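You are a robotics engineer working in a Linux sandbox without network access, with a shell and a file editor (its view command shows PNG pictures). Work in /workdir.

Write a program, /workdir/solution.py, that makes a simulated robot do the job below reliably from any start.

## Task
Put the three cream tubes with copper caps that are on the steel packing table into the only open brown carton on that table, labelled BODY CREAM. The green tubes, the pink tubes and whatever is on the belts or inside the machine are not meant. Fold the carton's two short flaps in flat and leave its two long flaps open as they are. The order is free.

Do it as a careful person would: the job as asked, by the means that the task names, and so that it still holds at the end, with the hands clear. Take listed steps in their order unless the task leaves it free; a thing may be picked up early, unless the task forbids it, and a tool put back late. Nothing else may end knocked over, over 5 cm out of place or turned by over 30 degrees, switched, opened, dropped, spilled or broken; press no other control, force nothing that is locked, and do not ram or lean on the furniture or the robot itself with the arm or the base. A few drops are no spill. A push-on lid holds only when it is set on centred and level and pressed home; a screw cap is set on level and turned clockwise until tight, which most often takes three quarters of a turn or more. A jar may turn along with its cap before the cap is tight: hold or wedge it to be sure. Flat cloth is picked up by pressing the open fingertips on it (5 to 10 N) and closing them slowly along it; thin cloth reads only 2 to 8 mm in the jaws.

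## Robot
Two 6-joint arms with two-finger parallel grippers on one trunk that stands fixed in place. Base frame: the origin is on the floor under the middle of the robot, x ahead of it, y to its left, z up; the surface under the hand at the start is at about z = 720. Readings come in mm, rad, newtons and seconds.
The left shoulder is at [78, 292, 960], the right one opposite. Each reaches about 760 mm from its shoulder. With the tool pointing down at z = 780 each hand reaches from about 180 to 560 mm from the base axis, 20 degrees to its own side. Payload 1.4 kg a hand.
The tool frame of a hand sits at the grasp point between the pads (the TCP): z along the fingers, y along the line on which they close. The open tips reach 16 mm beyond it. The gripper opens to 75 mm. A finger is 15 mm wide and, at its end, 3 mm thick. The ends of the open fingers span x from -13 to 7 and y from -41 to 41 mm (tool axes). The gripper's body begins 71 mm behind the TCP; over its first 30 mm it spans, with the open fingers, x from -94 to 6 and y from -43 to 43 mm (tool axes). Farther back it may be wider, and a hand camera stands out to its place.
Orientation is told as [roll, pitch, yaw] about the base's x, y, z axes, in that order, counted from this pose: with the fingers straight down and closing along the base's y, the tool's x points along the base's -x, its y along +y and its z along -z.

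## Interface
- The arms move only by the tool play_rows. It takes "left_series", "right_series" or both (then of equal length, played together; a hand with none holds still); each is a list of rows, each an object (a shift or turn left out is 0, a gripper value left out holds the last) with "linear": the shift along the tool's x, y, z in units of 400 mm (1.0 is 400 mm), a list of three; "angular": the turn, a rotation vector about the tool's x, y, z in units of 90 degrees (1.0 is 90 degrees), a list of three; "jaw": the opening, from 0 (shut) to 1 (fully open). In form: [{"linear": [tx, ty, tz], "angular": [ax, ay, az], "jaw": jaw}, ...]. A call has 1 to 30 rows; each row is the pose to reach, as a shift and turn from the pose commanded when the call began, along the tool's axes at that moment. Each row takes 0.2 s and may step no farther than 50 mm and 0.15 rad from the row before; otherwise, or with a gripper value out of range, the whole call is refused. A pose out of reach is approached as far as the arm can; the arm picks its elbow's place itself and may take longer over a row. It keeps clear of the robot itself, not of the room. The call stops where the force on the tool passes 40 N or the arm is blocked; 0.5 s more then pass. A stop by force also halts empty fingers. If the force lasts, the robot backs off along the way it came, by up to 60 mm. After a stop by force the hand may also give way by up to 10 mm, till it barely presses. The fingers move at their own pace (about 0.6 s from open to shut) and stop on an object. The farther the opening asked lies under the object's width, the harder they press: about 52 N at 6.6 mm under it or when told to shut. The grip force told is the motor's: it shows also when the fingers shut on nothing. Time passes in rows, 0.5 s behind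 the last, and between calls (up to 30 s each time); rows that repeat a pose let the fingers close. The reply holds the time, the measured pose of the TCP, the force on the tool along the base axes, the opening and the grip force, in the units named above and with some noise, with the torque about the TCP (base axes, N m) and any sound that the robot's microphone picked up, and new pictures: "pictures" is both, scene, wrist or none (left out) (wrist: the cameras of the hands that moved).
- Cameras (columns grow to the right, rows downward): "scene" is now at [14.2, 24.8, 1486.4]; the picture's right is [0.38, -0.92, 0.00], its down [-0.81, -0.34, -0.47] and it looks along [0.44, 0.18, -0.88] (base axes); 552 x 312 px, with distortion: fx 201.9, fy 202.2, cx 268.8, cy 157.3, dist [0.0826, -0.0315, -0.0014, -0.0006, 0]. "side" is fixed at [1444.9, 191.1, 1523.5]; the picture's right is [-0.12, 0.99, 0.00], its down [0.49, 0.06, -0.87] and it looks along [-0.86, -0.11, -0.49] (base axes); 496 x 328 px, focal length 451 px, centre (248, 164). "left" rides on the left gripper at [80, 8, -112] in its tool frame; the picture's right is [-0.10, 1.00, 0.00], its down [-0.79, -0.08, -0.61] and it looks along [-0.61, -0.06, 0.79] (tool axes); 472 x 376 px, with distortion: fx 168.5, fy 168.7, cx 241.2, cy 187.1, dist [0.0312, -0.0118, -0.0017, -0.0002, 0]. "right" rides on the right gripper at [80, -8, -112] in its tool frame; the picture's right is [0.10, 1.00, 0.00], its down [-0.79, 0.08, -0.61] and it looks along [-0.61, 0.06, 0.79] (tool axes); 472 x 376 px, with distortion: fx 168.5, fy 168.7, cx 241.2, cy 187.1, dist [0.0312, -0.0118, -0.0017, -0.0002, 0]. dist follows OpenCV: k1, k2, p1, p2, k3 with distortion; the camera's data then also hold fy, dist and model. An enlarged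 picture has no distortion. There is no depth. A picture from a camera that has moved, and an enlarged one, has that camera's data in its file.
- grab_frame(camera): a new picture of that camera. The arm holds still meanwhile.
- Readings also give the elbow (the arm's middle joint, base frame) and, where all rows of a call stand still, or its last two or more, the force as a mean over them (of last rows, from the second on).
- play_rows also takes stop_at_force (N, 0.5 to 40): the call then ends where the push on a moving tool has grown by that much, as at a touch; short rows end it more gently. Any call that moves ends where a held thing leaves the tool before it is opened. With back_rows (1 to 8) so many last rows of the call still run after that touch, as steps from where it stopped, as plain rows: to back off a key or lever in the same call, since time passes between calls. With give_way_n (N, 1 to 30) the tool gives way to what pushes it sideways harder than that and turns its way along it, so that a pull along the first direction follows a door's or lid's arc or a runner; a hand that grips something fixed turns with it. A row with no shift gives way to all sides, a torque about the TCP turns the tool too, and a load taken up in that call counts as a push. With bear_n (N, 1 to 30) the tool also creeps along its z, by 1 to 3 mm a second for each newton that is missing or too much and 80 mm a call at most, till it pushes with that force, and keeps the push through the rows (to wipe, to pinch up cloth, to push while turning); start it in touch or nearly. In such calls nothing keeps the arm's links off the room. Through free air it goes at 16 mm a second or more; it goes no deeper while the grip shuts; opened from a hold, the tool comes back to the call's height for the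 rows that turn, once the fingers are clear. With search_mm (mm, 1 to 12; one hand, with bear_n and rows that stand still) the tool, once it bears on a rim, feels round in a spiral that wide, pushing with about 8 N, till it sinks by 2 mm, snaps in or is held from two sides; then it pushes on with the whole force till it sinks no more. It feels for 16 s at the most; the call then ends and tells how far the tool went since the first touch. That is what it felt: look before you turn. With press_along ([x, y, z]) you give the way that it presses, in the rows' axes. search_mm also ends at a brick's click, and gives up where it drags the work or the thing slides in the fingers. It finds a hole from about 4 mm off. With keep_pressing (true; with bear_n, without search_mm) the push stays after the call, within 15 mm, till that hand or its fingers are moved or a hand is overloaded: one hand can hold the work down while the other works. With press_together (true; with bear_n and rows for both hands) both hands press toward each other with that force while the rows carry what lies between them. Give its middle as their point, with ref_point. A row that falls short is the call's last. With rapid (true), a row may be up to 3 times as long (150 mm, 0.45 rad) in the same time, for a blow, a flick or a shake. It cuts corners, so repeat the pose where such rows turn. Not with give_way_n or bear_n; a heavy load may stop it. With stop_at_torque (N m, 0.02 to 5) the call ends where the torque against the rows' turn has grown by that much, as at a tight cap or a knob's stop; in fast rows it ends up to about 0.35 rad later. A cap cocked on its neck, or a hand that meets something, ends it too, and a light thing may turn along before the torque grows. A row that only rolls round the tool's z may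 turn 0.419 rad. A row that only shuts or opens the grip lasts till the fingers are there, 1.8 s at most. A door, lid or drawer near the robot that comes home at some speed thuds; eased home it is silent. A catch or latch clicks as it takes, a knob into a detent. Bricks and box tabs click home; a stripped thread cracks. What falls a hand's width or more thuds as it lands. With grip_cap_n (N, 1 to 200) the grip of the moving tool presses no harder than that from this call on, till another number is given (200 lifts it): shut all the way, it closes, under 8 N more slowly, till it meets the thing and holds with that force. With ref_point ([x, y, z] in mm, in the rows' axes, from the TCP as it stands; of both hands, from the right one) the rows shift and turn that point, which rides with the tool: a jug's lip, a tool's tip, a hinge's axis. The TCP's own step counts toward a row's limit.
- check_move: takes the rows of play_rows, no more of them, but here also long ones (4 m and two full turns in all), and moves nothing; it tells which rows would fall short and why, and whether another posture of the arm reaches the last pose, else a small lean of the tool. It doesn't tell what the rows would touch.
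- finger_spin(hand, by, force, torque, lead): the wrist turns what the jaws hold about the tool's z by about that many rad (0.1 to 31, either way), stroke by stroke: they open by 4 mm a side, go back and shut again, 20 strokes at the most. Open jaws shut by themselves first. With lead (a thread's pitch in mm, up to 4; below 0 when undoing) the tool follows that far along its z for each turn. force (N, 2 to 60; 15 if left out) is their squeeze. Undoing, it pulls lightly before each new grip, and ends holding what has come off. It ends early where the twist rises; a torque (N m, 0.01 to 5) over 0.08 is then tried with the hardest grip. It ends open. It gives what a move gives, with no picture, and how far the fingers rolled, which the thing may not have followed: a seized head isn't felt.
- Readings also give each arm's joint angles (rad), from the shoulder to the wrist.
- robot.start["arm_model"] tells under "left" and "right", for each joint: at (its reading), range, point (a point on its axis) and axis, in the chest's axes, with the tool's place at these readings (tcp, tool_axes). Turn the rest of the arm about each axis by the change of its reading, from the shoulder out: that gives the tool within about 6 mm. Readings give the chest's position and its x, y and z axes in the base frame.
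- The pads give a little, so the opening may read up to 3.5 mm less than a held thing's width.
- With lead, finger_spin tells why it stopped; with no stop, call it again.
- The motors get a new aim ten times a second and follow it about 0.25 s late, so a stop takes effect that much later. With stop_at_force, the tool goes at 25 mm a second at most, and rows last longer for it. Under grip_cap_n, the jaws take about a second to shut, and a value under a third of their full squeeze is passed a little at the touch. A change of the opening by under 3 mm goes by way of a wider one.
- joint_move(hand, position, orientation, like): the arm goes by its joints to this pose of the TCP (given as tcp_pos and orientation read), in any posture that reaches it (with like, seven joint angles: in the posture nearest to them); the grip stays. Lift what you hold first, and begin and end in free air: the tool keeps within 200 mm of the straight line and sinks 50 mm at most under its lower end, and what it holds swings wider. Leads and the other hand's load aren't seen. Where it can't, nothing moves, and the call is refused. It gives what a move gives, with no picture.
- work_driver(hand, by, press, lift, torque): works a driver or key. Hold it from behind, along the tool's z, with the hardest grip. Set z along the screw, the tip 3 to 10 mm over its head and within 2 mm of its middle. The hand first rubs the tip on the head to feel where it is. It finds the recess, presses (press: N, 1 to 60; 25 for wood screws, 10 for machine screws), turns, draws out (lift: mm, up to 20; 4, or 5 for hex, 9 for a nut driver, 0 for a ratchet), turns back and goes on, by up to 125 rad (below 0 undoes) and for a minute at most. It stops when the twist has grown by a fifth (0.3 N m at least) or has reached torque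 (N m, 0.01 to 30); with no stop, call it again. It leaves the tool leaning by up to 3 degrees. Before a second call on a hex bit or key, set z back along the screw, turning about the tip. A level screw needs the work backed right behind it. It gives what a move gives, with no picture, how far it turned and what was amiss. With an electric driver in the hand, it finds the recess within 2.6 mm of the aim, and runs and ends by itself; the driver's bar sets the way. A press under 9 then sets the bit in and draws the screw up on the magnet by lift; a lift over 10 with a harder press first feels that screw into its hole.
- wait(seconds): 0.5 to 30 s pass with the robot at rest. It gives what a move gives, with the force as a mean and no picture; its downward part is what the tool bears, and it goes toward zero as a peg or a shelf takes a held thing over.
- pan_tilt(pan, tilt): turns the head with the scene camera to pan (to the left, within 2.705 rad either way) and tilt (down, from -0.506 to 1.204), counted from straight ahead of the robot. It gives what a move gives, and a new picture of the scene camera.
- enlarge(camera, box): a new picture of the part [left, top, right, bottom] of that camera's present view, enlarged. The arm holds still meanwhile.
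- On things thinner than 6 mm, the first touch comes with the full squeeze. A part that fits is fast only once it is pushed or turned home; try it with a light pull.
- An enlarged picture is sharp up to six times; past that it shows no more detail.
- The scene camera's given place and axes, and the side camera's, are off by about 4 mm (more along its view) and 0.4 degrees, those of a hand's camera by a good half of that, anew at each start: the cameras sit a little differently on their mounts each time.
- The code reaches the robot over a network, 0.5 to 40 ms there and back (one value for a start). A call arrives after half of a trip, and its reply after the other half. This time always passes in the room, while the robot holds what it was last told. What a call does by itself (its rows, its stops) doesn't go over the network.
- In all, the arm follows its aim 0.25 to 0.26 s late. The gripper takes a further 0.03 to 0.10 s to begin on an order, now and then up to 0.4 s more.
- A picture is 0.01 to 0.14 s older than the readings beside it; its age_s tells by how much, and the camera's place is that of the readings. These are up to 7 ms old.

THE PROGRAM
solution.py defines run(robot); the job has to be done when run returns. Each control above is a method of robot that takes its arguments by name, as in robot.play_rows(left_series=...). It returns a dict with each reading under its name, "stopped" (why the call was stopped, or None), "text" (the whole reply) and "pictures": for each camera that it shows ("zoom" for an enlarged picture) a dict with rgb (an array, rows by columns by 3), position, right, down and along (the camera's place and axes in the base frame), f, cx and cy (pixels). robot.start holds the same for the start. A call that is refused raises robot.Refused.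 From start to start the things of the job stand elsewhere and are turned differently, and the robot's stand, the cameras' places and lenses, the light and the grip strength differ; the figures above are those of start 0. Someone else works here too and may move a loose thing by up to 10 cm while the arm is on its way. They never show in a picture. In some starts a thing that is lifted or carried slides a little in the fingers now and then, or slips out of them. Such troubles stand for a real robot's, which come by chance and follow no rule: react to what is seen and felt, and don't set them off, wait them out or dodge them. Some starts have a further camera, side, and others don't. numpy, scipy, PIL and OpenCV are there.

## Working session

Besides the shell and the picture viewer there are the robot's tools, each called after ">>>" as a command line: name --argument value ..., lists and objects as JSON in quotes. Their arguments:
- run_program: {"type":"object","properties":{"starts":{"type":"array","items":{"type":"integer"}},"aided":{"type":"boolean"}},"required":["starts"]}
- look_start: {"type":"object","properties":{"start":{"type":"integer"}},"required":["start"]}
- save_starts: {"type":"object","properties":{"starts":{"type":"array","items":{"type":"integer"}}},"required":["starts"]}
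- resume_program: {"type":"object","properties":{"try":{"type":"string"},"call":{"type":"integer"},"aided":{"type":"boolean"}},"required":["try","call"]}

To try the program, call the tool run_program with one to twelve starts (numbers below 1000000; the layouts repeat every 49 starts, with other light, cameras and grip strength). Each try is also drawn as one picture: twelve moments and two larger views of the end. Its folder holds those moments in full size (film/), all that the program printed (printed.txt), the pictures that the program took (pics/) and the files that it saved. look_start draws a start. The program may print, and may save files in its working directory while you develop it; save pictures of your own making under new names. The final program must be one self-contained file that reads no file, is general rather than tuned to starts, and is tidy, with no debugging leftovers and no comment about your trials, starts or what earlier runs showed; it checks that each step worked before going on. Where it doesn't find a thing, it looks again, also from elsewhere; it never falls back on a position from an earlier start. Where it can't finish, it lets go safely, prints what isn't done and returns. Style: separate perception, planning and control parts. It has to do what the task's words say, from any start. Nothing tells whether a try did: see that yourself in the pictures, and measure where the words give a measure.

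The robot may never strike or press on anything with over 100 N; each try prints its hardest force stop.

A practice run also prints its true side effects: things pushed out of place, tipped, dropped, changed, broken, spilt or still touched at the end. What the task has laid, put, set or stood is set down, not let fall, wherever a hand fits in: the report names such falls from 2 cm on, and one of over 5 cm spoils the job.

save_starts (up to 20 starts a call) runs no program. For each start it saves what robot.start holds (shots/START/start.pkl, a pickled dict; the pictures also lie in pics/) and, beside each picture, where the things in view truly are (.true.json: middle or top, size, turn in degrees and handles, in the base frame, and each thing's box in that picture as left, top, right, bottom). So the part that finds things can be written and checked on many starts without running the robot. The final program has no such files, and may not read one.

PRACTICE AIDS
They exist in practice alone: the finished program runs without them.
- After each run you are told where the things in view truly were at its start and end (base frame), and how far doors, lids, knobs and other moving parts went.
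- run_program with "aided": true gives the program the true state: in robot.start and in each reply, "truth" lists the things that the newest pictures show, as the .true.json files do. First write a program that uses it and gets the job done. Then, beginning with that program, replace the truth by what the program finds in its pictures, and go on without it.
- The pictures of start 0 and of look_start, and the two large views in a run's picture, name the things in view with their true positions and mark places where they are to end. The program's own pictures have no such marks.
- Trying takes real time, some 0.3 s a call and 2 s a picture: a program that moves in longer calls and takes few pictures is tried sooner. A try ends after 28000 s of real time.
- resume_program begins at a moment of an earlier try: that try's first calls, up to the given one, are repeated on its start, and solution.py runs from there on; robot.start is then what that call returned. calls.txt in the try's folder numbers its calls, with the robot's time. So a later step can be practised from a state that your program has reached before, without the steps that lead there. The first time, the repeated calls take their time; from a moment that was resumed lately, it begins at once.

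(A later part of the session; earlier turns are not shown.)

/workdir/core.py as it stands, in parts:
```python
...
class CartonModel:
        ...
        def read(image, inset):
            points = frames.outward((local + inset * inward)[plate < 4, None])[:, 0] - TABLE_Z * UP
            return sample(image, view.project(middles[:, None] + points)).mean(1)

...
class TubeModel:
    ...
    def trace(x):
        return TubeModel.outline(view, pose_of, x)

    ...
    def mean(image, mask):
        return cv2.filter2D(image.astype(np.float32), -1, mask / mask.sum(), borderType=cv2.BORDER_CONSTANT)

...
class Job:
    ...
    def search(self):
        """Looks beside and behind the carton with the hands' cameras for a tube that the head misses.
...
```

>>> run_program --starts '[318,329,330,331,332,333,334,335,336,337,338,339]'

```text
start 318: the program ran to its end; ended at 310 s after 165 calls; force stops 0; side effects: none; picture: runs/030_start318/film.png
truly, at the start (base frame, mm): body cream tube middle [580.0, 304.0, 730.0], turned 0.0 degrees; cardboard carton middle [560.0, 2.0, 777.0], turned 44.0 degrees; body cream tube middle [520.0, -257.0, 730.0], turned 0.0 degrees; body cream tube middle [660.0, -256.0, 730.0], turned 0.0 degrees; left carton flap middle [479.0, -77.0, 859.0], turned to -35.0 degrees (shut 90.0, open 0.0); right carton flap middle [641.0, 81.0, 859.0], turned to -35.0 degrees (shut 90.0, open 0.0); back carton flap middle [498.0, 65.0, 862.0], turned to -35.0 degrees (shut 90.0, open 0.0); tube cap middle [488.0, 627.0, 740.0], turned 178.0 degrees; front carton flap middle [622.0, -62.0, 862.0], turned to -35.0 degrees (shut 90.0, open 0.0); foot balm tube middle [490.0, 706.0, 730.0], turned 178.0 degrees
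truly, at the end (base frame, mm): body cream tube middle [577.0, -22.0, 736.0], turned 134.0 degrees; cardboard carton middle [560.0, 4.0, 777.0], turned 44.0 degrees; body cream tube middle [548.0, 23.0, 736.0], turned -43.0 degrees; body cream tube middle [577.0, -14.0, 759.0], turned -48.0 degrees; left carton flap middle [517.0, -38.0, 832.0], turned to 89.6 degrees (shut 90.0, open 0.0); right carton flap middle [603.0, 46.0, 832.0], turned to 89.1 degrees (shut 90.0, open 0.0); tube cap middle [488.0, 627.0, 740.0], turned 178.0 degrees; lot card middle [485.0, -660.0, 721.0], turned -90.0 degrees; foot balm tube middle [490.0, 706.0, 730.0], turned 178.0 degrees
truly, parts that move: left carton flap turns from 90 (shut) to 0 (open) degrees: -35 at the start, -78.6 to 89.6 on the way, 89.6 at the end; right carton flap turns from 90 (shut) to 0 (open) degrees: -35 at the start, -35 to 89.2 on the way, 89.1 at the end; back carton flap turns from 90 (shut) to 0 (open) degrees: -35 at the start, -35 to -34.9 on the way, -34.9 at the end; front carton flap turns from 90 (shut) to 0 (open) degrees: -35 at the start, -35 to -34.9 on the way, -34.9 at the end; carton belt button slides from 0 (shut) to 4 (open) mm: -0 at the start, -0 to -0 on the way, -0 at the end; tray belt button slides from 0 (shut) to 4 (open) mm: -0 at the start, -0 to -0 on the way, -0 at the end; belt speed switch turns from -40 (shut) to 40 (open) degrees: -40 at the start, -40 to -40 on the way, -40 at the end; tube belt button slides from 0 (shut) to 4 (open) mm: -0 at the start, -0 to -0 on the way, -0 at the end
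Done: three tubes packed, both short flaps folded in.

start 329: the program ran to its end; ended at 333 s after 170 calls; force stops 0; side effects: none; picture: runs/030_start329/film.png
truly, at the start (base frame, mm): body cream tube middle [430.0, 354.0, 730.0], turned 0.0 degrees; cardboard carton middle [341.0, 130.0, 777.0], turned -177.0 degrees; body cream tube middle [370.0, -206.0, 730.0], turned 0.0 degrees; body cream tube middle [510.0, -206.0, 730.0], turned 0.0 degrees; left carton flap middle [454.0, 135.0, 859.0], turned to -35.0 degrees (shut 90.0, open 0.0); right carton flap middle [228.0, 125.0, 859.0], turned to -35.0 degrees (shut 90.0, open 0.0); tube cap middle [370.0, -286.0, 740.0], turned 0.0 degrees; tube cap middle [510.0, -285.0, 740.0], turned 0.0 degrees; carton belt button middle [630.0, -495.0, 791.0], slid to -0.0 (shut 0.0, open 4.0); rubber stamp middle [470.0, -580.0, 759.0], turned -85.0 degrees; front carton flap middle [337.0, 219.0, 862.0], turned to -35.0 degrees (shut 90.0, open 0.0); back carton flap middle [345.0, 41.0, 862.0], turned to -35.0 degrees (shut 90.0, open 0.0); tube cap middle [337.0, 677.0, 740.0], turned 178.0 degrees; lot card middle [335.0, -610.0, 721.0], turned -90.0 degrees; tray belt button middle [630.0, -555.0, 791.0], slid to -0.0 (shut 0.0, open 4.0); belt speed switch middle [711.0, -525.0, 800.0], turned to -40.0 degrees (shut -40.0, open 40.0)
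truly, at the end (base frame, mm): body cream tube middle [351.0, 104.0, 736.0], turned -80.0 degrees; cardboard carton middle [341.0, 132.0, 777.0], turned -176.0 degrees; body cream tube middle [336.0, 162.0, 736.0], turned 93.0 degrees; body cream tube middle [340.0, 144.0, 758.0], turned -84.0 degrees; left carton flap middle [401.0, 136.0, 832.0], turned to 88.6 degrees (shut 90.0, open 0.0); right carton flap middle [281.0, 128.0, 831.0], turned to 90.4 degrees (shut 90.0, open 0.0); lot card middle [335.0, -610.0, 721.0], turned -90.0 degrees; tube cap middle [337.0, 677.0, 740.0], turned 178.0 degrees; front carton flap middle [335.0, 220.0, 862.0], turned to -34.8 degrees (shut 90.0, open 0.0); rubber stamp middle [470.0, -580.0, 759.0], turned -85.0 degrees; foot balm tube middle [340.0, 756.0, 730.0], turned 178.0 degrees; ink pad middle [460.0, -695.0, 728.0], turned -90.0 degrees; foot balm tube middle [409.0, 754.0, 730.0], turned -6.0 degrees
truly, parts that move: left carton flap turns from 90 (shut) to 0 (open) degrees: -35 at the start, -75.9 to 88.6 on the way, 88.6 at the end; right carton flap turns from 90 (shut) to 0 (open) degrees: -35 at the start, -35 to 90.6 on the way, 90.4 at the end; carton belt button slides from 0 (shut) to 4 (open) mm: -0 at the start, -0 to -0 on the way, -0 at the end; front carton flap turns from 90 (shut) to 0 (open) degrees: -35 at the start, -35 to -34.8 on the way, -34.8 at the end; back carton flap turns from 90 (shut) to 0 (open) degrees: -35 at the start, -35 to -34.9 on the way, -34.9 at the end; tray belt button slides from 0 (shut) to 4 (open) mm: -0 at the start, -0 to -0 on the way, -0 at the end; belt speed switch turns from -40 (shut) to 40 (open) degrees: -40 at the start, -40 to -40 on the way, -40 at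 the end; tube belt button slides from 0 (shut) to 4 (open) mm: -0 at the start, -0 to -0 on the way, -0 at the end
Looking again: the carton may have been moved
Done: three tubes packed, both short flaps folded in.

start 330: the program ran to its end; ended at 262 s after 136 calls; force stops 0; side effects: none; picture: runs/030_start330/film.png
truly, at the start (base frame, mm): body cream tube middle [380.0, 354.0, 730.0], turned 0.0 degrees; cardboard carton middle [468.0, 34.0, 777.0], turned -40.0 degrees; body cream tube middle [320.0, -206.0, 730.0], turned 0.0 degrees; body cream tube middle [460.0, -206.0, 730.0], turned 0.0 degrees; left carton flap middle [381.0, 106.0, 859.0], turned to -35.0 degrees (shut 90.0, open 0.0); right carton flap middle [555.0, -38.0, 859.0], turned to -35.0 degrees (shut 90.0, open 0.0); front carton flap middle [412.0, -35.0, 862.0], turned to -35.0 degrees (shut 90.0, open 0.0); back carton flap middle [524.0, 102.0, 862.0], turned to -35.0 degrees (shut 90.0, open 0.0); tube cap middle [320.0, -286.0, 740.0], turned 0.0 degrees; tube cap middle [380.0, 275.0, 740.0], turned 0.0 degrees; tube cap middle [460.0, -285.0, 740.0], turned 0.0 degrees
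truly, at the end (base frame, mm): body cream tube middle [483.0, 31.0, 736.0], turned -131.0 degrees; cardboard carton middle [468.0, 34.0, 777.0], turned -39.0 degrees; body cream tube middle [492.0, 75.0, 744.0], turned 51.0 degrees; body cream tube middle [438.0, 8.0, 736.0], turned 51.0 degrees; left carton flap middle [422.0, 72.0, 831.0], turned to 90.0 degrees (shut 90.0, open 0.0); right carton flap middle [515.0, -4.0, 831.0], turned to 90.0 degrees (shut 90.0, open 0.0); lot card middle [285.0, -610.0, 721.0], turned -90.0 degrees; tube cap middle [288.0, 677.0, 740.0], turned 178.0 degrees; rubber stamp middle [420.0, -580.0, 759.0], turned -85.0 degrees; foot balm tube middle [290.0, 756.0, 730.0], turned 178.0 degrees; ink pad middle [410.0, -695.0, 728.0], turned -90.0 degrees; foot balm tube middle [360.0, 754.0, 730.0], turned -6.0 degrees; tube cap middle [488.0, 679.0, 755.0], turned 90.0 degrees; carton belt button middle [580.0, -495.0, 791.0], slid to -0.0 (shut 0.0, open 4.0); tray belt button middle [580.0, -555.0, 791.0], slid to -0.0 (shut 0.0, open 4.0); tube belt button middle [580.0, -615.0, 791.0], slid to -0.0 (shut 0.0, open 4.0)
truly, parts that move: left carton flap turns from 90 (shut) to 0 (open) degrees: -35 at the start, -35 to 90.2 on the way, 90 at the end; right carton flap turns from 90 (shut) to 0 (open) degrees: -35 at the start, -35 to 90 on the way, 90 at the end; front carton flap turns from 90 (shut) to 0 (open) degrees: -35 at the start, -35 to -34.9 on the way, -34.9 at the end; back carton flap turns from 90 (shut) to 0 (open) degrees: -35 at the start, -35 to -34.9 on the way, -34.9 at the end; carton belt button slides from 0 (shut) to 4 (open) mm: -0 at the start, -0 to -0 on the way, -0 at the end; tray belt button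 slides from 0 (shut) to 4 (open) mm: -0 at the start, -0 to -0 on the way, -0 at the end; belt speed switch turns from -40 (shut) to 40 (open) degrees: -40 at the start, -40 to -40 on the way, -40 at the end; front folder spindle knob turns from 0 (shut) to 180 (open) degrees: 0 at the start, 0 to 0 on the way, 0 at the end
Done: three tubes packed, both short flaps folded in.

start 331: the program ran to its end; ended at 343 s after 176 calls; force stops 0; side effects: none; picture: runs/030_start331/film.png
truly, at the start (base frame, mm): body cream tube middle [430.0, 304.0, 730.0], turned 0.0 degrees; cardboard carton middle [428.0, 99.0, 777.0], turned 91.0 degrees; body cream tube middle [370.0, -256.0, 730.0], turned 0.0 degrees; body cream tube middle [510.0, -256.0, 730.0], turned 0.0 degrees; left carton flap middle [429.0, -14.0, 859.0], turned to -35.0 degrees (shut 90.0, open 0.0); right carton flap middle [427.0, 212.0, 859.0], turned to -35.0 degrees (shut 90.0, open 0.0); back carton flap middle [339.0, 98.0, 862.0], turned to -35.0 degrees (shut 90.0, open 0.0); tube cap middle [337.0, 627.0, 740.0], turned 178.0 degrees; front carton flap middle [517.0, 100.0, 862.0], turned to -35.0 degrees (shut 90.0, open 0.0); foot balm tube middle [340.0, 706.0, 730.0], turned 178.0 degrees; tube cap middle [370.0, -336.0, 740.0], turned 0.0 degrees; foot balm tube middle [409.0, 704.0, 730.0], turned -6.0 degrees; tube cap middle [538.0, 629.0, 755.0], turned 90.0 degrees; tube cap middle [430.0, 225.0, 740.0], turned 0.0 degrees; tube cap middle [510.0, -335.0, 740.0], turned 0.0 degrees; tube cap middle [418.0, 783.0, 740.0], turned -6.0 degrees
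truly, at the end (base frame, mm): body cream tube middle [381.0, 105.0, 747.0], turned -2.0 degrees; cardboard carton middle [428.0, 98.0, 777.0], turned 91.0 degrees; body cream tube middle [464.0, 112.0, 736.0], turned 2.0 degrees; body cream tube middle [415.0, 105.0, 736.0], turned 7.0 degrees; left carton flap middle [429.0, 38.0, 831.0], turned to 90.9 degrees (shut 90.0, open 0.0); right carton flap middle [427.0, 158.0, 831.0], turned to 90.0 degrees (shut 90.0, open 0.0); tube cap middle [337.0, 627.0, 740.0], turned 178.0 degrees; lot card middle [335.0, -660.0, 721.0], turned -90.0 degrees; foot balm tube middle [340.0, 706.0, 730.0], turned 178.0 degrees; rubber stamp middle [470.0, -630.0, 759.0], turned -85.0 degrees; foot balm tube middle [409.0, 704.0, 730.0], turned -6.0 degrees; tube cap middle [418.0, 783.0, 740.0], turned -6.0 degrees; tube cap middle [538.0, 629.0, 755.0], turned 90.0 degrees; ink pad middle [460.0, -745.0, 728.0], turned -90.0 degrees
truly, parts that move: left carton flap turns from 90 (shut) to 0 (open) degrees: -35 at the start, -79.1 to 90.9 on the way, 90.9 at the end; right carton flap turns from 90 (shut) to 0 (open) degrees: -35 at the start, -73.3 to 90.2 on the way, 90 at the end; back carton flap turns from 90 (shut) to 0 (open) degrees: -35 at the start, -35 to -34.9 on the way, -34.9 at the end; front carton flap turns from 90 (shut) to 0 (open) degrees: -35 at the start, -35 to -34.9 on the way, -34.9 at the end; carton belt button slides from 0 (shut) to 4 (open) mm: -0 at the start, -0 to -0 on the way, -0 at the end; tray belt button slides from 0 (shut) to 4 (open) mm: -0 at the start, -0 to -0 on the way, -0 at the end; belt speed switch turns from -40 (shut) to 40 (open) degrees: -40 at the start, -40 to -40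 on the way, -40 at the end; tube belt button slides from 0 (shut) to 4 (open) mm: -0 at the start, -0 to -0 on the way, -0 at the end
Done: three tubes packed, both short flaps folded in.

start 332: the program ran to its end; ended at 317 s after 166 calls; force stops 0; side effects: none; picture: runs/030_start332/film.png
truly, at the start (base frame, mm): body cream tube middle [380.0, 304.0, 730.0], turned 0.0 degrees; cardboard carton middle [430.0, 65.0, 777.0], turned -8.0 degrees; body cream tube middle [320.0, -256.0, 730.0], turned 0.0 degrees; body cream tube middle [460.0, -256.0, 730.0], turned 0.0 degrees; left carton flap middle [318.0, 81.0, 859.0], turned to -35.0 degrees (shut 90.0, open 0.0); right carton flap middle [542.0, 49.0, 859.0], turned to -35.0 degrees (shut 90.0, open 0.0); front carton flap middle [418.0, -23.0, 862.0], turned to -35.0 degrees (shut 90.0, open 0.0); tube cap middle [288.0, 627.0, 740.0], turned 178.0 degrees; back carton flap middle [442.0, 153.0, 862.0], turned to -35.0 degrees (shut 90.0, open 0.0); tube cap middle [320.0, -336.0, 740.0], turned 0.0 degrees; foot balm tube middle [290.0, 706.0, 730.0], turned 178.0 degrees; tube cap middle [380.0, 225.0, 740.0], turned 0.0 degrees; tube cap middle [488.0, 629.0, 755.0], turned 90.0 degrees; foot balm tube middle [360.0, 704.0, 730.0], turned -6.0 degrees; tube cap middle [460.0, -335.0, 740.0], turned 0.0 degrees; hand cream tube middle [568.0, 629.0, 753.0], turned 90.0 degrees
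truly, at the end (base frame, mm): body cream tube middle [433.0, 30.0, 736.0], turned -94.0 degrees; cardboard carton middle [430.0, 66.0, 777.0], turned -8.0 degrees; body cream tube middle [431.0, 77.0, 759.0], turned -97.0 degrees; body cream tube middle [427.0, 93.0, 736.0], turned 83.0 degrees; left carton flap middle [370.0, 75.0, 832.0], turned to 88.5 degrees (shut 90.0, open 0.0); right carton flap middle [489.0, 58.0, 831.0], turned to 90.5 degrees (shut 90.0, open 0.0); tube cap middle [288.0, 627.0, 740.0], turned 178.0 degrees; lot card middle [285.0, -660.0, 721.0], turned -90.0 degrees; foot balm tube middle [290.0, 706.0, 730.0], turned 178.0 degrees; rubber stamp middle [420.0, -630.0, 759.0], turned -85.0 degrees; foot balm tube middle [360.0, 704.0, 730.0], turned -6.0 degrees; tube cap middle [488.0, 629.0, 755.0], turned 90.0 degrees; ink pad middle [410.0, -745.0, 728.0], turned -90.0 degrees; tube cap middle [368.0, 783.0, 740.0], turned -6.0 degrees; carton belt button middle [580.0, -545.0, 791.0], slid to -0.0 (shut 0.0, open 4.0); tube cap middle [489.0, 730.0, 755.0], turned 90.0 degrees
truly, parts that move: left carton flap turns from 90 (shut) to 0 (open) degrees: -35 at the start, -35 to 88.7 on the way, 88.5 at the end; right carton flap turns from 90 (shut) to 0 (open) degrees: -35 at the start, -77.1 to 90.5 on the way, 90.5 at the end; front carton flap turns from 90 (shut) to 0 (open) degrees: -35 at the start, -35 to -34.9 on the way, -34.9 at the end; back carton flap turns from 90 (shut) to 0 (open) degrees: -35 at the start, -35 to -34.7 on the way, -34.7 at the end; carton belt button slides from 0 (shut) to 4 (open) mm: -0 at the start, -0 to -0 on the way, -0 at the end; tray belt button slides from 0 (shut) to 4 (open) mm: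 -0 at the start, -0 to -0 on the way, -0 at the end; belt speed switch turns from -40 (shut) to 40 (open) degrees: -40 at the start, -40 to -40 on the way, -40 at the end; front carton flap turns from 90 (shut) to 0 (open) degrees: -35 at the start, -35 to -35 on the way, -35 at the end
Done: three tubes packed, both short flaps folded in.

start 333: the program ran to its end; ended at 348 s after 177 calls; force stops 0; side effects: none; picture: runs/030_start333/film.png
truly, at the start (base frame, mm): body cream tube middle [480.0, 354.0, 730.0], turned 0.0 degrees; cardboard carton middle [518.0, 103.0, 777.0], turned 146.0 degrees; body cream tube middle [420.0, -207.0, 730.0], turned 0.0 degrees; body cream tube middle [560.0, -206.0, 730.0], turned 0.0 degrees; left carton flap middle [612.0, 40.0, 859.0], turned to -35.0 degrees (shut 90.0, open 0.0); right carton flap middle [424.0, 166.0, 859.0], turned to -35.0 degrees (shut 90.0, open 0.0); back carton flap middle [469.0, 29.0, 862.0], turned to -35.0 degrees (shut 90.0, open 0.0); tube cap middle [388.0, 677.0, 740.0], turned 178.0 degrees; tube cap middle [420.0, -286.0, 740.0], turned 0.0 degrees; foot balm tube middle [390.0, 756.0, 730.0], turned 178.0 degrees; tube cap middle [480.0, 275.0, 740.0], turned 0.0 degrees; front carton flap middle [567.0, 177.0, 862.0], turned to -35.0 degrees (shut 90.0, open 0.0); tube cap middle [560.0, -285.0, 740.0], turned 0.0 degrees
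truly, at the end (base frame, mm): body cream tube middle [497.0, 90.0, 736.0], turned 56.0 degrees; cardboard carton middle [519.0, 105.0, 777.0], turned 146.0 degrees; body cream tube middle [532.0, 141.0, 736.0], turned 60.0 degrees; body cream tube middle [536.0, 130.0, 760.0], turned -122.0 degrees; left carton flap middle [569.0, 71.0, 832.0], turned to 88.9 degrees (shut 90.0, open 0.0); right carton flap middle [469.0, 138.0, 833.0], turned to 86.6 degrees (shut 90.0, open 0.0); lot card middle [385.0, -610.0, 721.0], turned -90.0 degrees; tube cap middle [388.0, 677.0, 740.0], turned 178.0 degrees; foot balm tube middle [390.0, 756.0, 730.0], turned 178.0 degrees; rubber stamp middle [520.0, -580.0, 759.0], turned -85.0 degrees
truly, parts that move: left carton flap turns from 90 (shut) to 0 (open) degrees: -35 at the start, -35 to 88.9 on the way, 88.9 at the end; right carton flap turns from 90 (shut) to 0 (open) degrees: -35 at the start, -73.6 to 86.8 on the way, 86.6 at the end; back carton flap turns from 90 (shut) to 0 (open) degrees: -35 at the start, -35 to -34.9 on the way, -34.9 at the end; front carton flap turns from 90 (shut) to 0 (open) degrees: -35 at the start, -35 to -34.9 on the way, -34.9 at the end; carton belt button slides from 0 (shut) to 4 (open) mm: -0 at the start, -0 to -0 on the way, -0 at the end; tray belt button slides from 0 (shut) to 4 (open) mm: -0 at the start, -0 to -0 on the way, -0 at the end; belt speed switch turns from -40 (shut) to 40 (open) degrees: -40 at the start, -40 to -40 on the way, -40 at the end; tube belt button slides from 0 (shut) to 4 (open) mm: -0 at the start, -0 to -0 on the way, -0 at the end
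Looking again: the carton may have been moved
Looking again: the carton may have been moved
Done: three tubes packed, both short flaps folded in.

start 334: the program ran to its end; ended at 308 s after 156 calls; force stops 0; side effects: none; picture: runs/030_start334/film.png
truly, at the start (base frame, mm): body cream tube middle [380.0, 304.0, 730.0], turned 0.0 degrees; cardboard carton middle [480.0, -17.0, 777.0], turned -179.0 degrees; body cream tube middle [320.0, -256.0, 730.0], turned 0.0 degrees; body cream tube middle [460.0, -256.0, 730.0], turned 0.0 degrees; left carton flap middle [593.0, -14.0, 859.0], turned to -35.0 degrees (shut 90.0, open 0.0); right carton flap middle [367.0, -20.0, 859.0], turned to -35.0 degrees (shut 90.0, open 0.0); back carton flap middle [482.0, -106.0, 862.0], turned to -35.0 degrees (shut 90.0, open 0.0); front carton flap middle [478.0, 72.0, 862.0], turned to -35.0 degrees (shut 90.0, open 0.0); tube cap middle [380.0, 225.0, 740.0], turned 0.0 degrees; tube cap middle [320.0, -336.0, 740.0], turned 0.0 degrees; tube cap middle [460.0, -335.0, 740.0], turned 0.0 degrees
truly, at the end (base frame, mm): body cream tube middle [490.0, -50.0, 736.0], turned -89.0 degrees; cardboard carton middle [479.0, -17.0, 777.0], turned -178.0 degrees; body cream tube middle [486.0, -14.0, 759.0], turned 60.0 degrees; body cream tube middle [491.0, 13.0, 736.0], turned -87.0 degrees; left carton flap middle [539.0, -16.0, 832.0], turned to 88.4 degrees (shut 90.0, open 0.0); right carton flap middle [419.0, -19.0, 834.0], turned to 85.1 degrees (shut 90.0, open 0.0); tube cap middle [288.0, 627.0, 740.0], turned 178.0 degrees; lot card middle [285.0, -660.0, 721.0], turned -90.0 degrees; foot balm tube middle [290.0,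 706.0, 730.0], turned 178.0 degrees; rubber stamp middle [420.0, -630.0, 759.0], turned -85.0 degrees; foot balm tube middle [360.0, 704.0, 730.0], turned -6.0 degrees; tube cap middle [488.0, 629.0, 755.0], turned 90.0 degrees; ink pad middle [410.0, -745.0, 728.0], turned -90.0 degrees; tube cap middle [368.0, 783.0, 740.0], turned -6.0 degrees; carton belt button middle [580.0, -545.0, 791.0], slid to -0.0 (shut 0.0, open 4.0); tube cap middle [489.0, 730.0, 755.0], turned 90.0 degrees
truly, parts that move: left carton flap turns from 90 (shut) to 0 (open) degrees: -35 at the start, -35 to 88.4 on the way, 88.4 at the end; right carton flap turns from 90 (shut) to 0 (open) degrees: -35 at the start, -79.2 to 85.2 on the way, 85.1 at the end; back carton flap turns from 90 (shut) to 0 (open) degrees: -35 at the start, -35 to -34.9 on the way, -34.9 at the end; front carton flap turns from 90 (shut) to 0 (open) degrees: -35 at the start, -35 to -34.9 on the way, -34.9 at the end; carton belt button slides from 0 (shut) to 4 (open) mm: -0 at the start, -0 to -0 on the way, -0 at the end; tray belt button slides from 0 (shut) to 4 (open) mm: -0 at the start, -0 to -0 on the way, -0 at the end; belt speed switch turns from -40 (shut) to 40 (open) degrees: -40 at the start, -40 to -40 on the way, -40 at the end; front carton flap turns from 90 (shut) to 0 (open) degrees: -34.9 at the start, -34.9 to -34.9 on the way, -34.9 at the end
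Done: three tubes packed, both short flaps folded in.

start 335: the program ran to its end; ended at 318 s after 167 calls; force stops 0; side effects: none; picture: runs/030_start335/film.png
truly, at the start (base frame, mm): body cream tube middle [380.0, 404.0, 730.0], turned 0.0 degrees; cardboard carton middle [469.0, 79.0, 777.0], turned -116.0 degrees; body cream tube middle [320.0, -156.0, 730.0], turned 0.0 degrees; body cream tube middle [460.0, -156.0, 730.0], turned 0.0 degrees; left carton flap middle [519.0, 180.0, 859.0], turned to -35.0 degrees (shut 90.0, open 0.0); right carton flap middle [419.0, -22.0, 859.0], turned to -35.0 degrees (shut 90.0, open 0.0); front carton flap middle [389.0, 118.0, 862.0], turned to -35.0 degrees (shut 90.0, open 0.0); back carton flap middle [549.0, 40.0, 862.0], turned to -35.0 degrees (shut 90.0, open 0.0); tube cap middle [320.0, -236.0, 740.0], turned 0.0 degrees; tube cap middle [380.0, 325.0, 740.0], turned 0.0 degrees; tube cap middle [460.0, -235.0, 740.0], turned 0.0 degrees
truly, at the end (base frame, mm): body cream tube middle [513.0, 67.0, 736.0], turned -29.0 degrees; cardboard carton middle [479.0, 77.0, 777.0], turned -117.0 degrees; body cream tube middle [468.0, 90.0, 736.0], turned -24.0 degrees; body cream tube middle [511.0, 79.0, 755.0], turned -31.0 degrees; left carton flap middle [506.0, 130.0, 832.0], turned to 89.8 degrees (shut 90.0, open 0.0); right carton flap middle [451.0, 23.0, 832.0], turned to 88.5 degrees (shut 90.0, open 0.0); lot card middle [285.0, -560.0, 721.0], turned -90.0 degrees; rubber stamp middle [420.0, -530.0, 759.0], turned -85.0 degrees; tube cap middle [288.0, 727.0, 740.0], turned 178.0 degrees; ink pad middle [410.0, -645.0, 728.0], turned -90.0 degrees;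 foot balm tube middle [290.0, 806.0, 730.0], turned 178.0 degrees; tray belt button middle [580.0, -505.0, 791.0], slid to -0.0 (shut 0.0, open 4.0); tube cap middle [488.0, 729.0, 755.0], turned 90.0 degrees; tube belt button middle [580.0, -565.0, 791.0], slid to -0.0 (shut 0.0, open 4.0); foot balm tube middle [360.0, 804.0, 730.0], turned -6.0 degrees; carton belt button middle [580.0, -445.0, 791.0], slid to -0.0 (shut 0.0, open 4.0)
truly, parts that move: left carton flap turns from 90 (shut) to 0 (open) degrees: -35 at the start, -79.8 to 89.8 on the way, 89.8 at the end; right carton flap turns from 90 (shut) to 0 (open) degrees: -35 at the start, -39.8 to 88.7 on the way, 88.5 at the end; front carton flap turns from 90 (shut) to 0 (open) degrees: -35 at the start, -35 to -34.7 on the way, -34.7 at the end; back carton flap turns from 90 (shut) to 0 (open) degrees: -35 at the start, -35 to -34.8 on the way, -34.8 at the end; tray belt button slides from 0 (shut) to 4 (open) mm: -0 at the start, -0 to -0 on the way, -0 at the end; tube belt button slides from 0 (shut) to 4 (open) mm: -0 at the start, -0 to -0 on the way, -0 at the end; carton belt button slides from 0 (shut) to 4 (open) mm: -0 at the start, -0 to -0 on the way, -0 at the end; front folder spindle knob turns from 0 (shut) to 180 (open) degrees: 0 at the start, 0 to 0 on the way, 0 at the end
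Done: three tubes packed, both short flaps folded in.

start 336: the program ran to its end; ended at 247 s after 135 calls; force stops 0; side effects: none; picture: runs/030_start336/film.png
truly, at the start (base frame, mm): body cream tube middle [380.0, 354.0, 730.0], turned 0.0 degrees; cardboard carton middle [425.0, 16.0, 777.0], turned -101.0 degrees; body cream tube middle [320.0, -206.0, 730.0], turned 0.0 degrees; body cream tube middle [460.0, -206.0, 730.0], turned 0.0 degrees; left carton flap middle [447.0, 126.0, 859.0], turned to -35.0 degrees (shut 90.0, open 0.0); right carton flap middle [403.0, -95.0, 859.0], turned to -35.0 degrees (shut 90.0, open 0.0); front carton flap middle [338.0, 33.0, 862.0], turned to -35.0 degrees (shut 90.0, open 0.0); back carton flap middle [512.0, -2.0, 862.0], turned to -35.0 degrees (shut 90.0, open 0.0); tube cap middle [320.0, -286.0, 740.0], turned 0.0 degrees; tube cap middle [380.0, 275.0, 740.0], turned 0.0 degrees; tube cap middle [460.0, -285.0, 740.0], turned 0.0 degrees
truly, at the end (base frame, mm): body cream tube middle [413.0, 27.0, 736.0], turned -7.0 degrees; cardboard carton middle [425.0, 16.0, 777.0], turned -101.0 degrees; body cream tube middle [461.0, 27.0, 755.0], turned -12.0 degrees; body cream tube middle [464.0, 16.0, 736.0], turned -12.0 degrees; left carton flap middle [437.0, 75.0, 830.0], turned to 92.7 degrees (shut 90.0, open 0.0); right carton flap middle [413.0, -43.0, 832.0], turned to 89.5 degrees (shut 90.0, open 0.0); lot card middle [285.0, -610.0, 721.0], turned -90.0 degrees; tube cap middle [288.0, 677.0, 740.0], turned 178.0 degrees; rubber stamp middle [420.0, -580.0, 759.0], turned -85.0 degrees; foot balm tube middle [290.0, 756.0, 730.0], turned 178.0 degrees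; ink pad middle [410.0, -695.0, 728.0], turned -90.0 degrees; foot balm tube middle [360.0, 754.0, 730.0], turned -6.0 degrees; tube cap middle [488.0, 679.0, 755.0], turned 90.0 degrees; carton belt button middle [580.0, -495.0, 791.0], slid to -0.0 (shut 0.0, open 4.0); tray belt button middle [580.0, -555.0, 791.0], slid to -0.0 (shut 0.0, open 4.0); tube cap middle [368.0, 833.0, 740.0], turned -6.0 degrees
truly, parts that move: left carton flap turns from 90 (shut) to 0 (open) degrees: -35 at the start, -35 to 92.8 on the way, 92.7 at the end; right carton flap turns from 90 (shut) to 0 (open) degrees: -35 at the start, -35 to 89.5 on the way, 89.5 at the end; front carton flap turns from 90 (shut) to 0 (open) degrees: -35 at the start, -35 to -34.9 on the way, -34.9 at the end; back carton flap turns from 90 (shut) to 0 (open) degrees: -35 at the start, -35 to -34.9 on the way, -34.9 at the end; carton belt button slides from 0 (shut) to 4 (open) mm: -0 at the start, -0 to -0 on the way, -0 at the end; tray belt button slides from 0 (shut) to 4 (open) mm: -0 at the start, -0 to -0 on the way, -0 at the end; belt speed switch turns from -40 (shut) to 40 (open) degrees: -40 at the start, -40 to -40 on the way, -40 at the end
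Done: three tubes packed, both short flaps folded in.

start 337: the program ran to its end; ended at 312 s after 162 calls; force stops 0; side effects: none; picture: runs/030_start337/film.png
truly, at the start (base frame, mm): body cream tube middle [380.0, 354.0, 730.0], turned 0.0 degrees; cardboard carton middle [429.0, 72.0, 777.0], turned 175.0 degrees; body cream tube middle [320.0, -206.0, 730.0], turned 0.0 degrees; body cream tube middle [460.0, -206.0, 730.0], turned 0.0 degrees; left carton flap middle [541.0, 63.0, 859.0], turned to -35.0 degrees (shut 90.0, open 0.0); right carton flap middle [317.0, 81.0, 859.0], turned to -35.0 degrees (shut 90.0, open 0.0); back carton flap middle [422.0, -17.0, 862.0], turned to -35.0 degrees (shut 90.0, open 0.0); tube cap middle [320.0, -286.0, 740.0], turned 0.0 degrees; tube cap middle [288.0, 677.0, 740.0], turned 178.0 degrees; front carton flap middle [436.0, 160.0, 862.0], turned to -35.0 degrees (shut 90.0, open 0.0); tube cap middle [380.0, 275.0, 740.0], turned 0.0 degrees; tube cap middle [460.0, -285.0, 740.0], turned 0.0 degrees; foot balm tube middle [290.0, 756.0, 730.0], turned 178.0 degrees; tube cap middle [488.0, 679.0, 755.0], turned 90.0 degrees; foot balm tube middle [360.0, 754.0, 730.0], turned -6.0 degrees
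truly, at the end (base frame, mm): body cream tube middle [439.0, 25.0, 736.0], turned -90.0 degrees; cardboard carton middle [430.0, 71.0, 777.0], turned 176.0 degrees; body cream tube middle [426.0, 99.0, 736.0], turned 83.0 degrees; body cream tube middle [430.0, 68.0, 749.0], turned -85.0 degrees; left carton flap middle [490.0, 67.0, 832.0], turned to 89.1 degrees (shut 90.0, open 0.0); right carton flap middle [370.0, 75.0, 833.0], turned to 88.1 degrees (shut 90.0, open 0.0); lot card middle [285.0, -610.0, 721.0], turned -90.0 degrees; tube cap middle [288.0, 677.0, 740.0], turned 178.0 degrees; rubber stamp middle [420.0, -580.0, 759.0], turned -85.0 degrees; foot balm tube middle [290.0, 756.0, 730.0], turned 178.0 degrees; ink pad middle [410.0, -695.0, 728.0], turned -90.0 degrees; foot balm tube middle [360.0, 754.0, 730.0], turned -6.0 degrees; tube cap middle [488.0, 679.0, 755.0], turned 90.0 degrees; carton belt button middle [580.0, -495.0, 791.0], slid to -0.0 (shut 0.0, open 4.0); tray belt button middle [580.0, -555.0, 791.0], slid to -0.0 (shut 0.0, open 4.0); tube belt button middle [580.0, -615.0, 791.0], slid to -0.0 (shut 0.0, open 4.0)
truly, parts that move: left carton flap turns from 90 (shut) to 0 (open) degrees: -35 at the start, -35 to 89.3 on the way, 89.1 at the end; right carton flap turns from 90 (shut) to 0 (open) degrees: -35 at the start, -81.4 to 88.1 on the way, 88.1 at the end; back carton flap turns from 90 (shut) to 0 (open) degrees: -35 at the start, -35 to -34.9 on the way, -34.9 at the end; front carton flap turns from 90 (shut) to 0 (open) degrees: -35 at the start, -35 to -34.9 on the way, -34.9 at the end; carton belt button slides from 0 (shut) to 4 (open) mm: -0 at the start, -0 to -0 on the way, -0 at the end; tray belt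 button slides from 0 (shut) to 4 (open) mm: -0 at the start, -0 to -0 on the way, -0 at the end; belt speed switch turns from -40 (shut) to 40 (open) degrees: -40 at the start, -40 to -40 on the way, -40 at the end; tube belt button slides from 0 (shut) to 4 (open) mm: -0 at the start, -0 to -0 on the way, -0 at the end
Done: three tubes packed, both short flaps folded in.

start 338: the program ran to its end; ended at 305 s after 155 calls; force stops 0; side effects: none; picture: runs/030_start338/film.png
truly, at the start (base frame, mm): body cream tube middle [380.0, 304.0, 730.0], turned 0.0 degrees; cardboard carton middle [475.0, 45.0, 777.0], turned 47.0 degrees; body cream tube middle [320.0, -256.0, 730.0], turned 0.0 degrees; body cream tube middle [460.0, -256.0, 730.0], turned 0.0 degrees; left carton flap middle [398.0, -38.0, 859.0], turned to -35.0 degrees (shut 90.0, open 0.0); right carton flap middle [552.0, 128.0, 859.0], turned to -35.0 degrees (shut 90.0, open 0.0); back carton flap middle [410.0, 105.0, 862.0], turned to -35.0 degrees (shut 90.0, open 0.0); front carton flap middle [540.0, -15.0, 862.0], turned to -35.0 degrees (shut 90.0, open 0.0); tube cap middle [380.0, 225.0, 740.0], turned 0.0 degrees; tube cap middle [320.0, -336.0, 740.0], turned 0.0 degrees; tube cap middle [460.0, -335.0, 740.0], turned 0.0 degrees
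truly, at the end (base frame, mm): body cream tube middle [507.0, 28.0, 736.0], turned -42.0 degrees; cardboard carton middle [474.0, 46.0, 777.0], turned 47.0 degrees; body cream tube middle [469.0, 67.0, 736.0], turned -40.0 degrees; body cream tube middle [473.0, 47.0, 760.0], turned 127.0 degrees; left carton flap middle [434.0, 2.0, 832.0], turned to 89.4 degrees (shut 90.0, open 0.0); right carton flap middle [515.0, 90.0, 831.0], turned to 90.0 degrees (shut 90.0, open 0.0); tube cap middle [288.0, 627.0, 740.0], turned 178.0 degrees; lot card middle [285.0, -660.0, 721.0], turned -90.0 degrees; foot balm tube middle [290.0, 706.0, 730.0], turned 178.0 degrees; rubber stamp middle [420.0, -630.0, 759.0], turned -85.0 degrees; foot balm tube middle [360.0, 704.0, 730.0], turned -6.0 degrees; tube cap middle [488.0, 629.0, 755.0], turned 90.0 degrees; tube cap middle [368.0, 783.0, 740.0], turned -6.0 degrees; ink pad middle [410.0, -745.0, 728.0], turned -90.0 degrees; tube cap middle [489.0, 730.0, 755.0], turned 90.0 degrees; carton belt button middle [580.0, -545.0, 791.0], slid to -0.0 (shut 0.0, open 4.0)
truly, parts that move: left carton flap turns from 90 (shut) to 0 (open) degrees: -35 at the start, -75 to 89.4 on the way, 89.4 at the end; right carton flap turns from 90 (shut) to 0 (open) degrees: -35 at the start, -35 to 90.2 on the way, 90 at the end; back carton flap turns from 90 (shut) to 0 (open) degrees: -35 at the start, -35 to -34.9 on the way, -34.9 at the end; front carton flap turns from 90 (shut) to 0 (open) degrees: -35 at the start, -35 to -34.9 on the way, -34.9 at the end; front folder spindle knob turns from 0 (shut) to 180 (open) degrees: 0 at the start, 0 to 0 on the way, 0 at the end; front carton flap turns from 90 (shut) to 0 (open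) degrees: -35 at the start, -35 to -35 on the way, -35 at the end; front carton flap turns from 90 (shut) to 0 (open) degrees: -8 at the start, -8 to -8 on the way, -8 at the end; front carton flap turns from 90 (shut) to 0 (open) degrees: -35 at the start, -35 to -35 on the way, -35 at the end
Done: three tubes packed, both short flaps folded in.

start 339: the program ran to its end; ended at 313 s after 164 calls; force stops 0; side effects: none; picture: runs/030_start339/film.png
truly, at the start (base frame, mm): body cream tube middle [480.0, 404.0, 730.0], turned 0.0 degrees; cardboard carton middle [475.0, 86.0, 777.0], turned -179.0 degrees; body cream tube middle [420.0, -157.0, 730.0], turned 0.0 degrees; body cream tube middle [560.0, -156.0, 730.0], turned 0.0 degrees; left carton flap middle [588.0, 88.0, 859.0], turned to -35.0 degrees (shut 90.0, open 0.0); right carton flap middle [362.0, 83.0, 859.0], turned to -35.0 degrees (shut 90.0, open 0.0); back carton flap middle [477.0, -3.0, 862.0], turned to -35.0 degrees (shut 90.0, open 0.0); tube cap middle [420.0, -236.0, 740.0], turned 0.0 degrees; front carton flap middle [473.0, 175.0, 862.0], turned to -35.0 degrees (shut 90.0, open 0.0); tube cap middle [480.0, 325.0, 740.0], turned 0.0 degrees; tube cap middle [388.0, 727.0, 740.0], turned 178.0 degrees; tube cap middle [560.0, -235.0, 740.0], turned 0.0 degrees
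truly, at the end (base frame, mm): body cream tube middle [487.0, 38.0, 736.0], turned -85.0 degrees; cardboard carton middle [475.0, 83.0, 777.0], turned -178.0 degrees; body cream tube middle [482.0, 127.0, 736.0], turned -91.0 degrees; body cream tube middle [487.0, 83.0, 746.0], turned -85.0 degrees; left carton flap middle [535.0, 85.0, 832.0], turned to 89.3 degrees (shut 90.0, open 0.0); right carton flap middle [415.0, 81.0, 833.0], turned to 87.9 degrees (shut 90.0, open 0.0); lot card middle [385.0, -560.0, 721.0], turned -90.0 degrees; tube cap middle [388.0, 727.0, 740.0], turned 178.0 degrees; rubber stamp middle [520.0, -530.0, 759.0], turned -85.0 degrees; ink pad middle [510.0, -645.0, 728.0], turned -90.0 degrees; foot balm tube middle [390.0, 806.0, 730.0], turned 178.0 degrees
truly, parts that move: left carton flap turns from 90 (shut) to 0 (open) degrees: -35 at the start, -35 to 89.3 on the way, 89.3 at the end; right carton flap turns from 90 (shut) to 0 (open) degrees: -35 at the start, -82.5 to 88.1 on the way, 87.9 at the end; back carton flap turns from 90 (shut) to 0 (open) degrees: -35 at the start, -35 to -34.9 on the way, -34.9 at the end; front carton flap turns from 90 (shut) to 0 (open) degrees: -35 at the start, -35 to -34.9 on the way, -34.9 at the end; carton belt button slides from 0 (shut) to 4 (open) mm: -0 at the start, -0 to -0 on the way, -0 at the end; tray belt button slides from 0 (shut) to 4 (open) mm: -0 at the start, -0 to -0 on the way, -0 at the end; belt speed switch turns from -40 (shut) to 40 (open) degrees: -40 at the start, -40 to -40 on the way, -40 at the end; tube belt button slides from 0 (shut) to 4 (open) mm: -0 at the start, -0 to -0 on the way, -0 at the end
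Done: three tubes packed, both short flaps folded in.
```

```bash
cd /workdir && cat runs/030_start334/printed.txt | head; grep -n "SWINGPLAN side . to 92" -A40 runs/030_start334/trace.txt | cut -c1-170 | sed -n 1,70p; ls runs/030_start334 runs/030_start334/film
```

```text
Done: three tubes packed, both short flaps folded in.
149:SWINGPLAN side 0 to 92 left cost 60 
150:SWINGPLAN side 1 to 92 right cost 17 (2.2s)
151:SWINGPLAN side 1 to 92 right cost 17 (2.1s)
152-      swing right t=244.1 p=[ 200.7 -520.5 1018.9] lag=[-0.7  0.5  1.1] o=0.1  
153-      travel right t=251.9 p=[281.  -31.7 854.4] lag=[-1.1 -2.5 -2.5] o=0.1  
154-   #35 carton [482.2 -19.7] 1.5 flaps [-31.9 -81.4 -36.2 -36.4] +-[1.5 1.3] bias [  3.9 -12.6  -9.5  -3.8   2.6  -0.3] sup 0.82/135 
155-   adapted cost 14 
156-      swing right t=254.6 p=[307.  -27.8 824.3] lag=[ 1.   2.1 -1.3] o=0.1  
157-   #36 carton [482.2 -19.8] 1.5 flaps [-31.9 -80.6 -36.3 -36.5] +-[1.4 1.1] bias [  2.4 -11.4 -10.1  -4.2   2.4   0.7] sup 0.82/113 
158-      push_flap right t=258.2 p=[352.8 -26.3 886.4] lag=[0.9 2.2 3.4] o=0.1  
159-   #37 carton [482.2 -19.7] 1.5 flaps [-31.5 -24.8 -36.6 -36.7] +-[1.6 1.3] bias [  0.1 -11.4 -10.2  -3.1   3.    1.1] sup 0.78/100 
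160-      push_flap right t=260.9 p=[406.1 -23.4 894.3] lag=[-0.3  1.2 -2.5] o=0.1  
161-   #38 carton [482.2 -19.8] 1.5 flaps [-31.4  33.  -36.7 -36.6] +-[1.6 1.6] bias [ -1.7 -10.   -8.6  -2.    3.3   0.2] sup 0.78/100 
162-      push_flap right t=264.2 p=[431.  -21.1 868. ] lag=[ 1.1  0.1 -3.9] o=0.1  
163-   #39 carton [482.2 -19.7] 1.5 flaps [-31.6  69.4 -36.6 -36.4] +-[1.5 3.8] bias [ -2.5 -10.3  -6.6  -1.8   2.8  -0.1] sup 0.82/91 
164-      push_flap right t=265.3 p=[434.4 -20.7 859.8] lag=[ 0.6 -0.3 -3.9] o=0.1  
165-   #40 carton [482.2 -19.7] 1.5 flaps [-31.7  81.1 -36.6 -36.8] +-[1.5 4.8] bias [ -2.4 -10.3  -6.3  -1.9   2.7  -0.2] sup 0.83/82 
166-      push_flap right t=266.2 p=[435.  -20.7 854.8] lag=[ 1.1 -0.2 -3.6] o=0.1  
167-   #41 carton [482.2 -19.7] 1.5 flaps [-31.7  87.1 -36.6 -36.7] +-[1.5 4.4] bias [ -2.8 -10.4  -6.2  -1.9   2.3  -0.2] sup 0.86/82 
168-      push_flap right t=267.3 p=[435.1 -21.3 853.3] lag=[ 0.8  0.3 -4.1] o=0.1  
169-   #42 carton [482.2 -19.7] 1.5 flaps [-31.6  89.1 -36.6 -36.6] +-[1.5 4. ] bias [ -3.2 -10.3  -6.   -1.9   1.7  -0.4] sup 0.86/82 
170-      withdraw right t=268.8 p=[433.8 -22.1 895.2] lag=[1.7 1.5 9.4] o=0.1  
171-      travel right t=274.9 p=[ 197.  -531.7 1011. ] lag=[-0.2  1.4  3. ] o=0.1  
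172-   #44 carton [480.7 -19.7] 1.5 flaps [-31.3  86.1 -36.5 -36.1] +-[2.7 1.6] bias [ 0.   0.  -0.7  0.   0.   0. ] sup 0.88/163 
173-SURVEY carton [480.7 -19.7] 1.5 flaps [-31.3  86.1 -36.5 -36.1] loose [] packed [(23, 0, 1), (-29, 0, 1), (3, 19, 0)] (2.4s)
174:SWINGPLAN side 0 to 92 left cost 57 
175:SWINGPLAN side 0 to 92 left cost 57 
176-      swing left t=281.6 p=[ 200.5  520.5 1019.5] lag=[-0.5 -0.5  0.5] o=0.3  
177-      travel left t=287.4 p=[622.   58.3 925.8] lag=[ -4.6  -1.4 -10.1] o=0.3  
178-   #45 carton [480.7 -19.7] 1.5 flaps [-32.5  86.1 -36.5 -36.2] +-[2.2 1.7] bias [-1.4 -0.  -4.1 -2.4  6.   4.1] sup 0.84/57 
179-   adapted cost 58 
180-      swing left t=289.6 p=[638.4  33.2 895. ] lag=[-2.1 -0.9 -6.5] o=0.3  
181-   #46 carton [480.7 -19.8] 1.5 flaps [-32.5  86.1 -36.4 -36.1] +-[1.7 1.7] bias [-1.3  1.5 -4.8 -1.6  6.4  4.3] sup 0.84/56 
182-      push_flap left t=293.1 p=[554.6  26.8 890.2] lag=[ 0.2 -0.6  6.4] o=0.3  
183-   #47 carton [480.7 -19.8] 1.5 flaps [ 26.   86.2 -35.4 -35.7] +-[1.1 1.3] bias [-0.1  3.7 -6.8 -1.3  6.8  5.1] sup 0.83/84 
184-      push_flap left t=295.0 p=[522.3  23.2 868.9] lag=[-0.7 -0.2 -1.8] o=0.3  
185-   #48 carton [480.7 -19.7] 1.5 flaps [ 70.6  86.1 -35.8 -35.7] +-[0.8 1.2] bias [ 0.9  4.3 -7.  -1.5  6.7  5. ] sup 0.86/97 
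186-      push_flap left t=296.5 p=[520.2  23.1 862.5] lag=[-0.8  0.  -6.2] o=0.3  
187-   #49 carton [480.7 -19.7] 1.5 flaps [ 77.9  86.1 -35.9 -35.8] +-[0.9 1.2] bias [ 1.   4.4 -7.2 -1.4  6.6  4.9] sup 0.90/95 
188-      push_flap left t=297.4 p=[519.1  22.8 853.8] lag=[-1.1  0.1 -4.7] o=0.3  
189-   #50 carton [480.7 -19.7] 1.5 flaps [ 86.8  86.1 -35.8 -35.7] +-[1.  1.2] bias [ 1.   4.5 -7.1 -1.5  6.5  5.1] sup 0.91/92 
190-      push_flap left t=298.3 p=[518.9  23.2 851.9] lag=[-1.  -0.3 -5.2] o=0.3  
191-   #51 carton [480.7 -19.7] 1.5 flaps [ 88.4  86.1 -35.8 -35.7] +-[1.  1.2] bias [ 0.8  4.6 -6.9 -1.3  6.4  5.2] sup 0.91/93 
192-      push_flap left t=299.2 p=[518.5  23.1 851.4] lag=[-0.9 -0.2 -6.2] o=0.3  
193-   #52 carton [480.7 -19.7] 1.5 flaps [ 89.3  86.1 -35.8 -35.7] +-[1.  1.2] bias [ 0.8  4.2 -6.7 -1.3  6.3  5.2] sup 0.91/92 
194-      withdraw left t=300.8 p=[517.5  24.7 899.5] lag=[ 0.6 -2.4  6.1] o=0.3  
195-      travel left t=306.7 p=[ 204.1  524.4 1013.7] lag=[-3.3 -0.2 -0.4] o=0.3  
196-   #54 carton [478.9 -19.9] 1.6 flaps [ 89.6  85.5 -36.2 -35.8] +-[1.4 1.6] bias [ 0.   0.  -2.6  0.   0.   0. ] sup 0.92/160 
197-SURVEY carton [478.9 -19.9] 1.6 flaps [ 89.6  85.5 -36.2 -35.8] loose [] packed [(23, 0, 1), (-29, 0, 1), (3, 19, 0)] (2.2s)
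198-Done: three tubes packed, both short flaps folded in.
runs/030_start334:
calls.txt
film
film.png
log.pkl
pics
printed.txt
solution.py
trace.txt

runs/030_start334/film:
00_0s.png
01_12s.png
02_53s.png
03_67s.png
04_83s.png
05_123s.png
06_166s.png
07_188s.png
08_216s.png
09_244s.png
10_290s.png
11_308s.png
```

```bash
cd /workdir && cat > fe.py <<'EOF'
import re,numpy as np
T={'028':{299:(88.5,89.7),295:(89.3,89.1),306:(89.8,88.9),307:(88.6,90.7),308:(91.3,90.9),309:(89.7,88.9),310:(90.6,88.5),311:(89.9,91.8),312:(90.9,89.9),313:(90.1,89.2),314:(89.8,88.5),315:(90.6,90.5)},
'029':{316:(91.2,89.7),317:(87.4,88.8),318:(86.9,90.4),319:(90.1,87.1),320:(89.6,89.9),321:(85.6,91.1),322:(89.4,91.1),323:(90.2,91.9),324:(91.9,88.8),325:(88.7,89.4),327:(89.4,90.9),328:(89.6,89.7)},
'030':{318:(89.6,89.1),329:(88.6,90.4),330:(90,90),331:(90.9,90),332:(88.5,90.5),333:(88.9,86.6),334:(88.4,85.1),335:(89.8,88.5),336:(92.7,89.5),337:(89.1,88.1),338:(89.4,90),339:(89.3,87.9)}}
H={299:-84,295:-75,306:-104,307:85,308:134,309:29,310:88,311:160,312:-95,313:-16,314:-2,315:136,316:-101,317:3,318:44,319:-107,320:-102,321:-48,322:-54,323:60,324:-100,325:78,327:78,328:16,329:-177,330:-40,331:91,332:-8,333:146,334:-179,335:-116,336:-101,337:175,338:47,339:-179}
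rows=[]
for r,D in T.items():
    for s,(l,rt) in D.items():
        lines=open(f'runs/{r}_start{s}/trace.txt').read().split('\n')
        last=[x for x in lines if x.startswith('SURVEY')][-1]
        h=float(re.search(r'\] ([-0-9.]+) flaps',last).group(1)); f=np.array(re.search(r'flaps \[([^]]*)\]',last).group(1).split(),float)
        true=(rt,l) if np.cos(np.radians(h-H[s]))>0 else (l,rt)
        hand={}; side=None; sd=None
        for i,x in enumerate(lines):
            m=re.match(r'SWINGPLAN side (\d) to 92',x)
            if m: side=int(m.group(1))
            if x.strip().startswith('withdraw') and side is not None and ' carton ' in lines[i-1]:
                hand[side]=(float(re.search(r'flaps \[([^]]*)\]',lines[i-1]).group(1).split()[side]),float(re.search(r'\+-\[([^]]*)\]',lines[i-1]).group(1).split()[side]))
        for k in (0,1): rows.append((s,true[k],f[k],*hand.get(k,(np.nan,np.nan))))
A=np.array(rows); np.set_printoptions(precision=1,suppress=True,linewidth=150)
print('head err',np.mean(A[:,2]-A[:,1]),np.std(A[:,2]-A[:,1]),np.percentile(A[:,2]-A[:,1],[0,100])); print('hand err',np.nanmean(A[:,3]-A[:,1]),np.nanstd(A[:,3]-A[:,1]))
print(A[np.argsort(A[:,1])][:12]); print(A[np.argsort(A[:,1])][-6:]); print(A[np.argsort(A[:,2])][:10])
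EOF
python3 fe.py
```

```text
head err 0.5736111111111113 0.4893286374535005 [-0.6  2. ]
hand err 0.5430555555555548 0.9777846827407705
[[334.   85.1  85.5  89.1   4. ]
 [321.   85.6  87.   89.1   3.2]
 [333.   86.6  86.6  89.6   2.5]
 [318.   86.9  87.7  89.2   3.6]
 [319.   87.1  88.5  89.7   4.6]
 [317.   87.4  87.9  90.6   4.7]
 [339.   87.9  88.1  89.5   3.3]
 [337.   88.1  88.5  89.1   4.2]
 [334.   88.4  89.6  89.3   1. ]
 [310.   88.5  89.1  89.4   1.9]
 [314.   88.5  89.6  89.2   1.2]
 [332.   88.5  88.7  89.4   1.8]]
[[316.   91.2  92.6  91.9   2. ]
 [308.   91.3  92.   91.4   1.8]
 [311.   91.8  91.9  91.2   2.7]
 [324.   91.9  92.5  91.8   1.9]
 [323.   91.9  92.9  92.3   1.7]
 [336.   92.7  93.1  92.6   1.8]]
[[334.   85.1  85.5  89.1   4. ]
 [333.   86.6  86.6  89.6   2.5]
 [321.   85.6  87.   89.1   3.2]
 [318.   86.9  87.7  89.2   3.6]
 [317.   87.4  87.9  90.6   4.7]
 [339.   87.9  88.1  89.5   3.3]
 [319.   87.1  88.5  89.7   4.6]
 [299.   88.5  88.5  89.6   2.1]
 [337.   88.1  88.5  89.1   4.2]
 [332.   88.5  88.7  89.4   1.8]]
```

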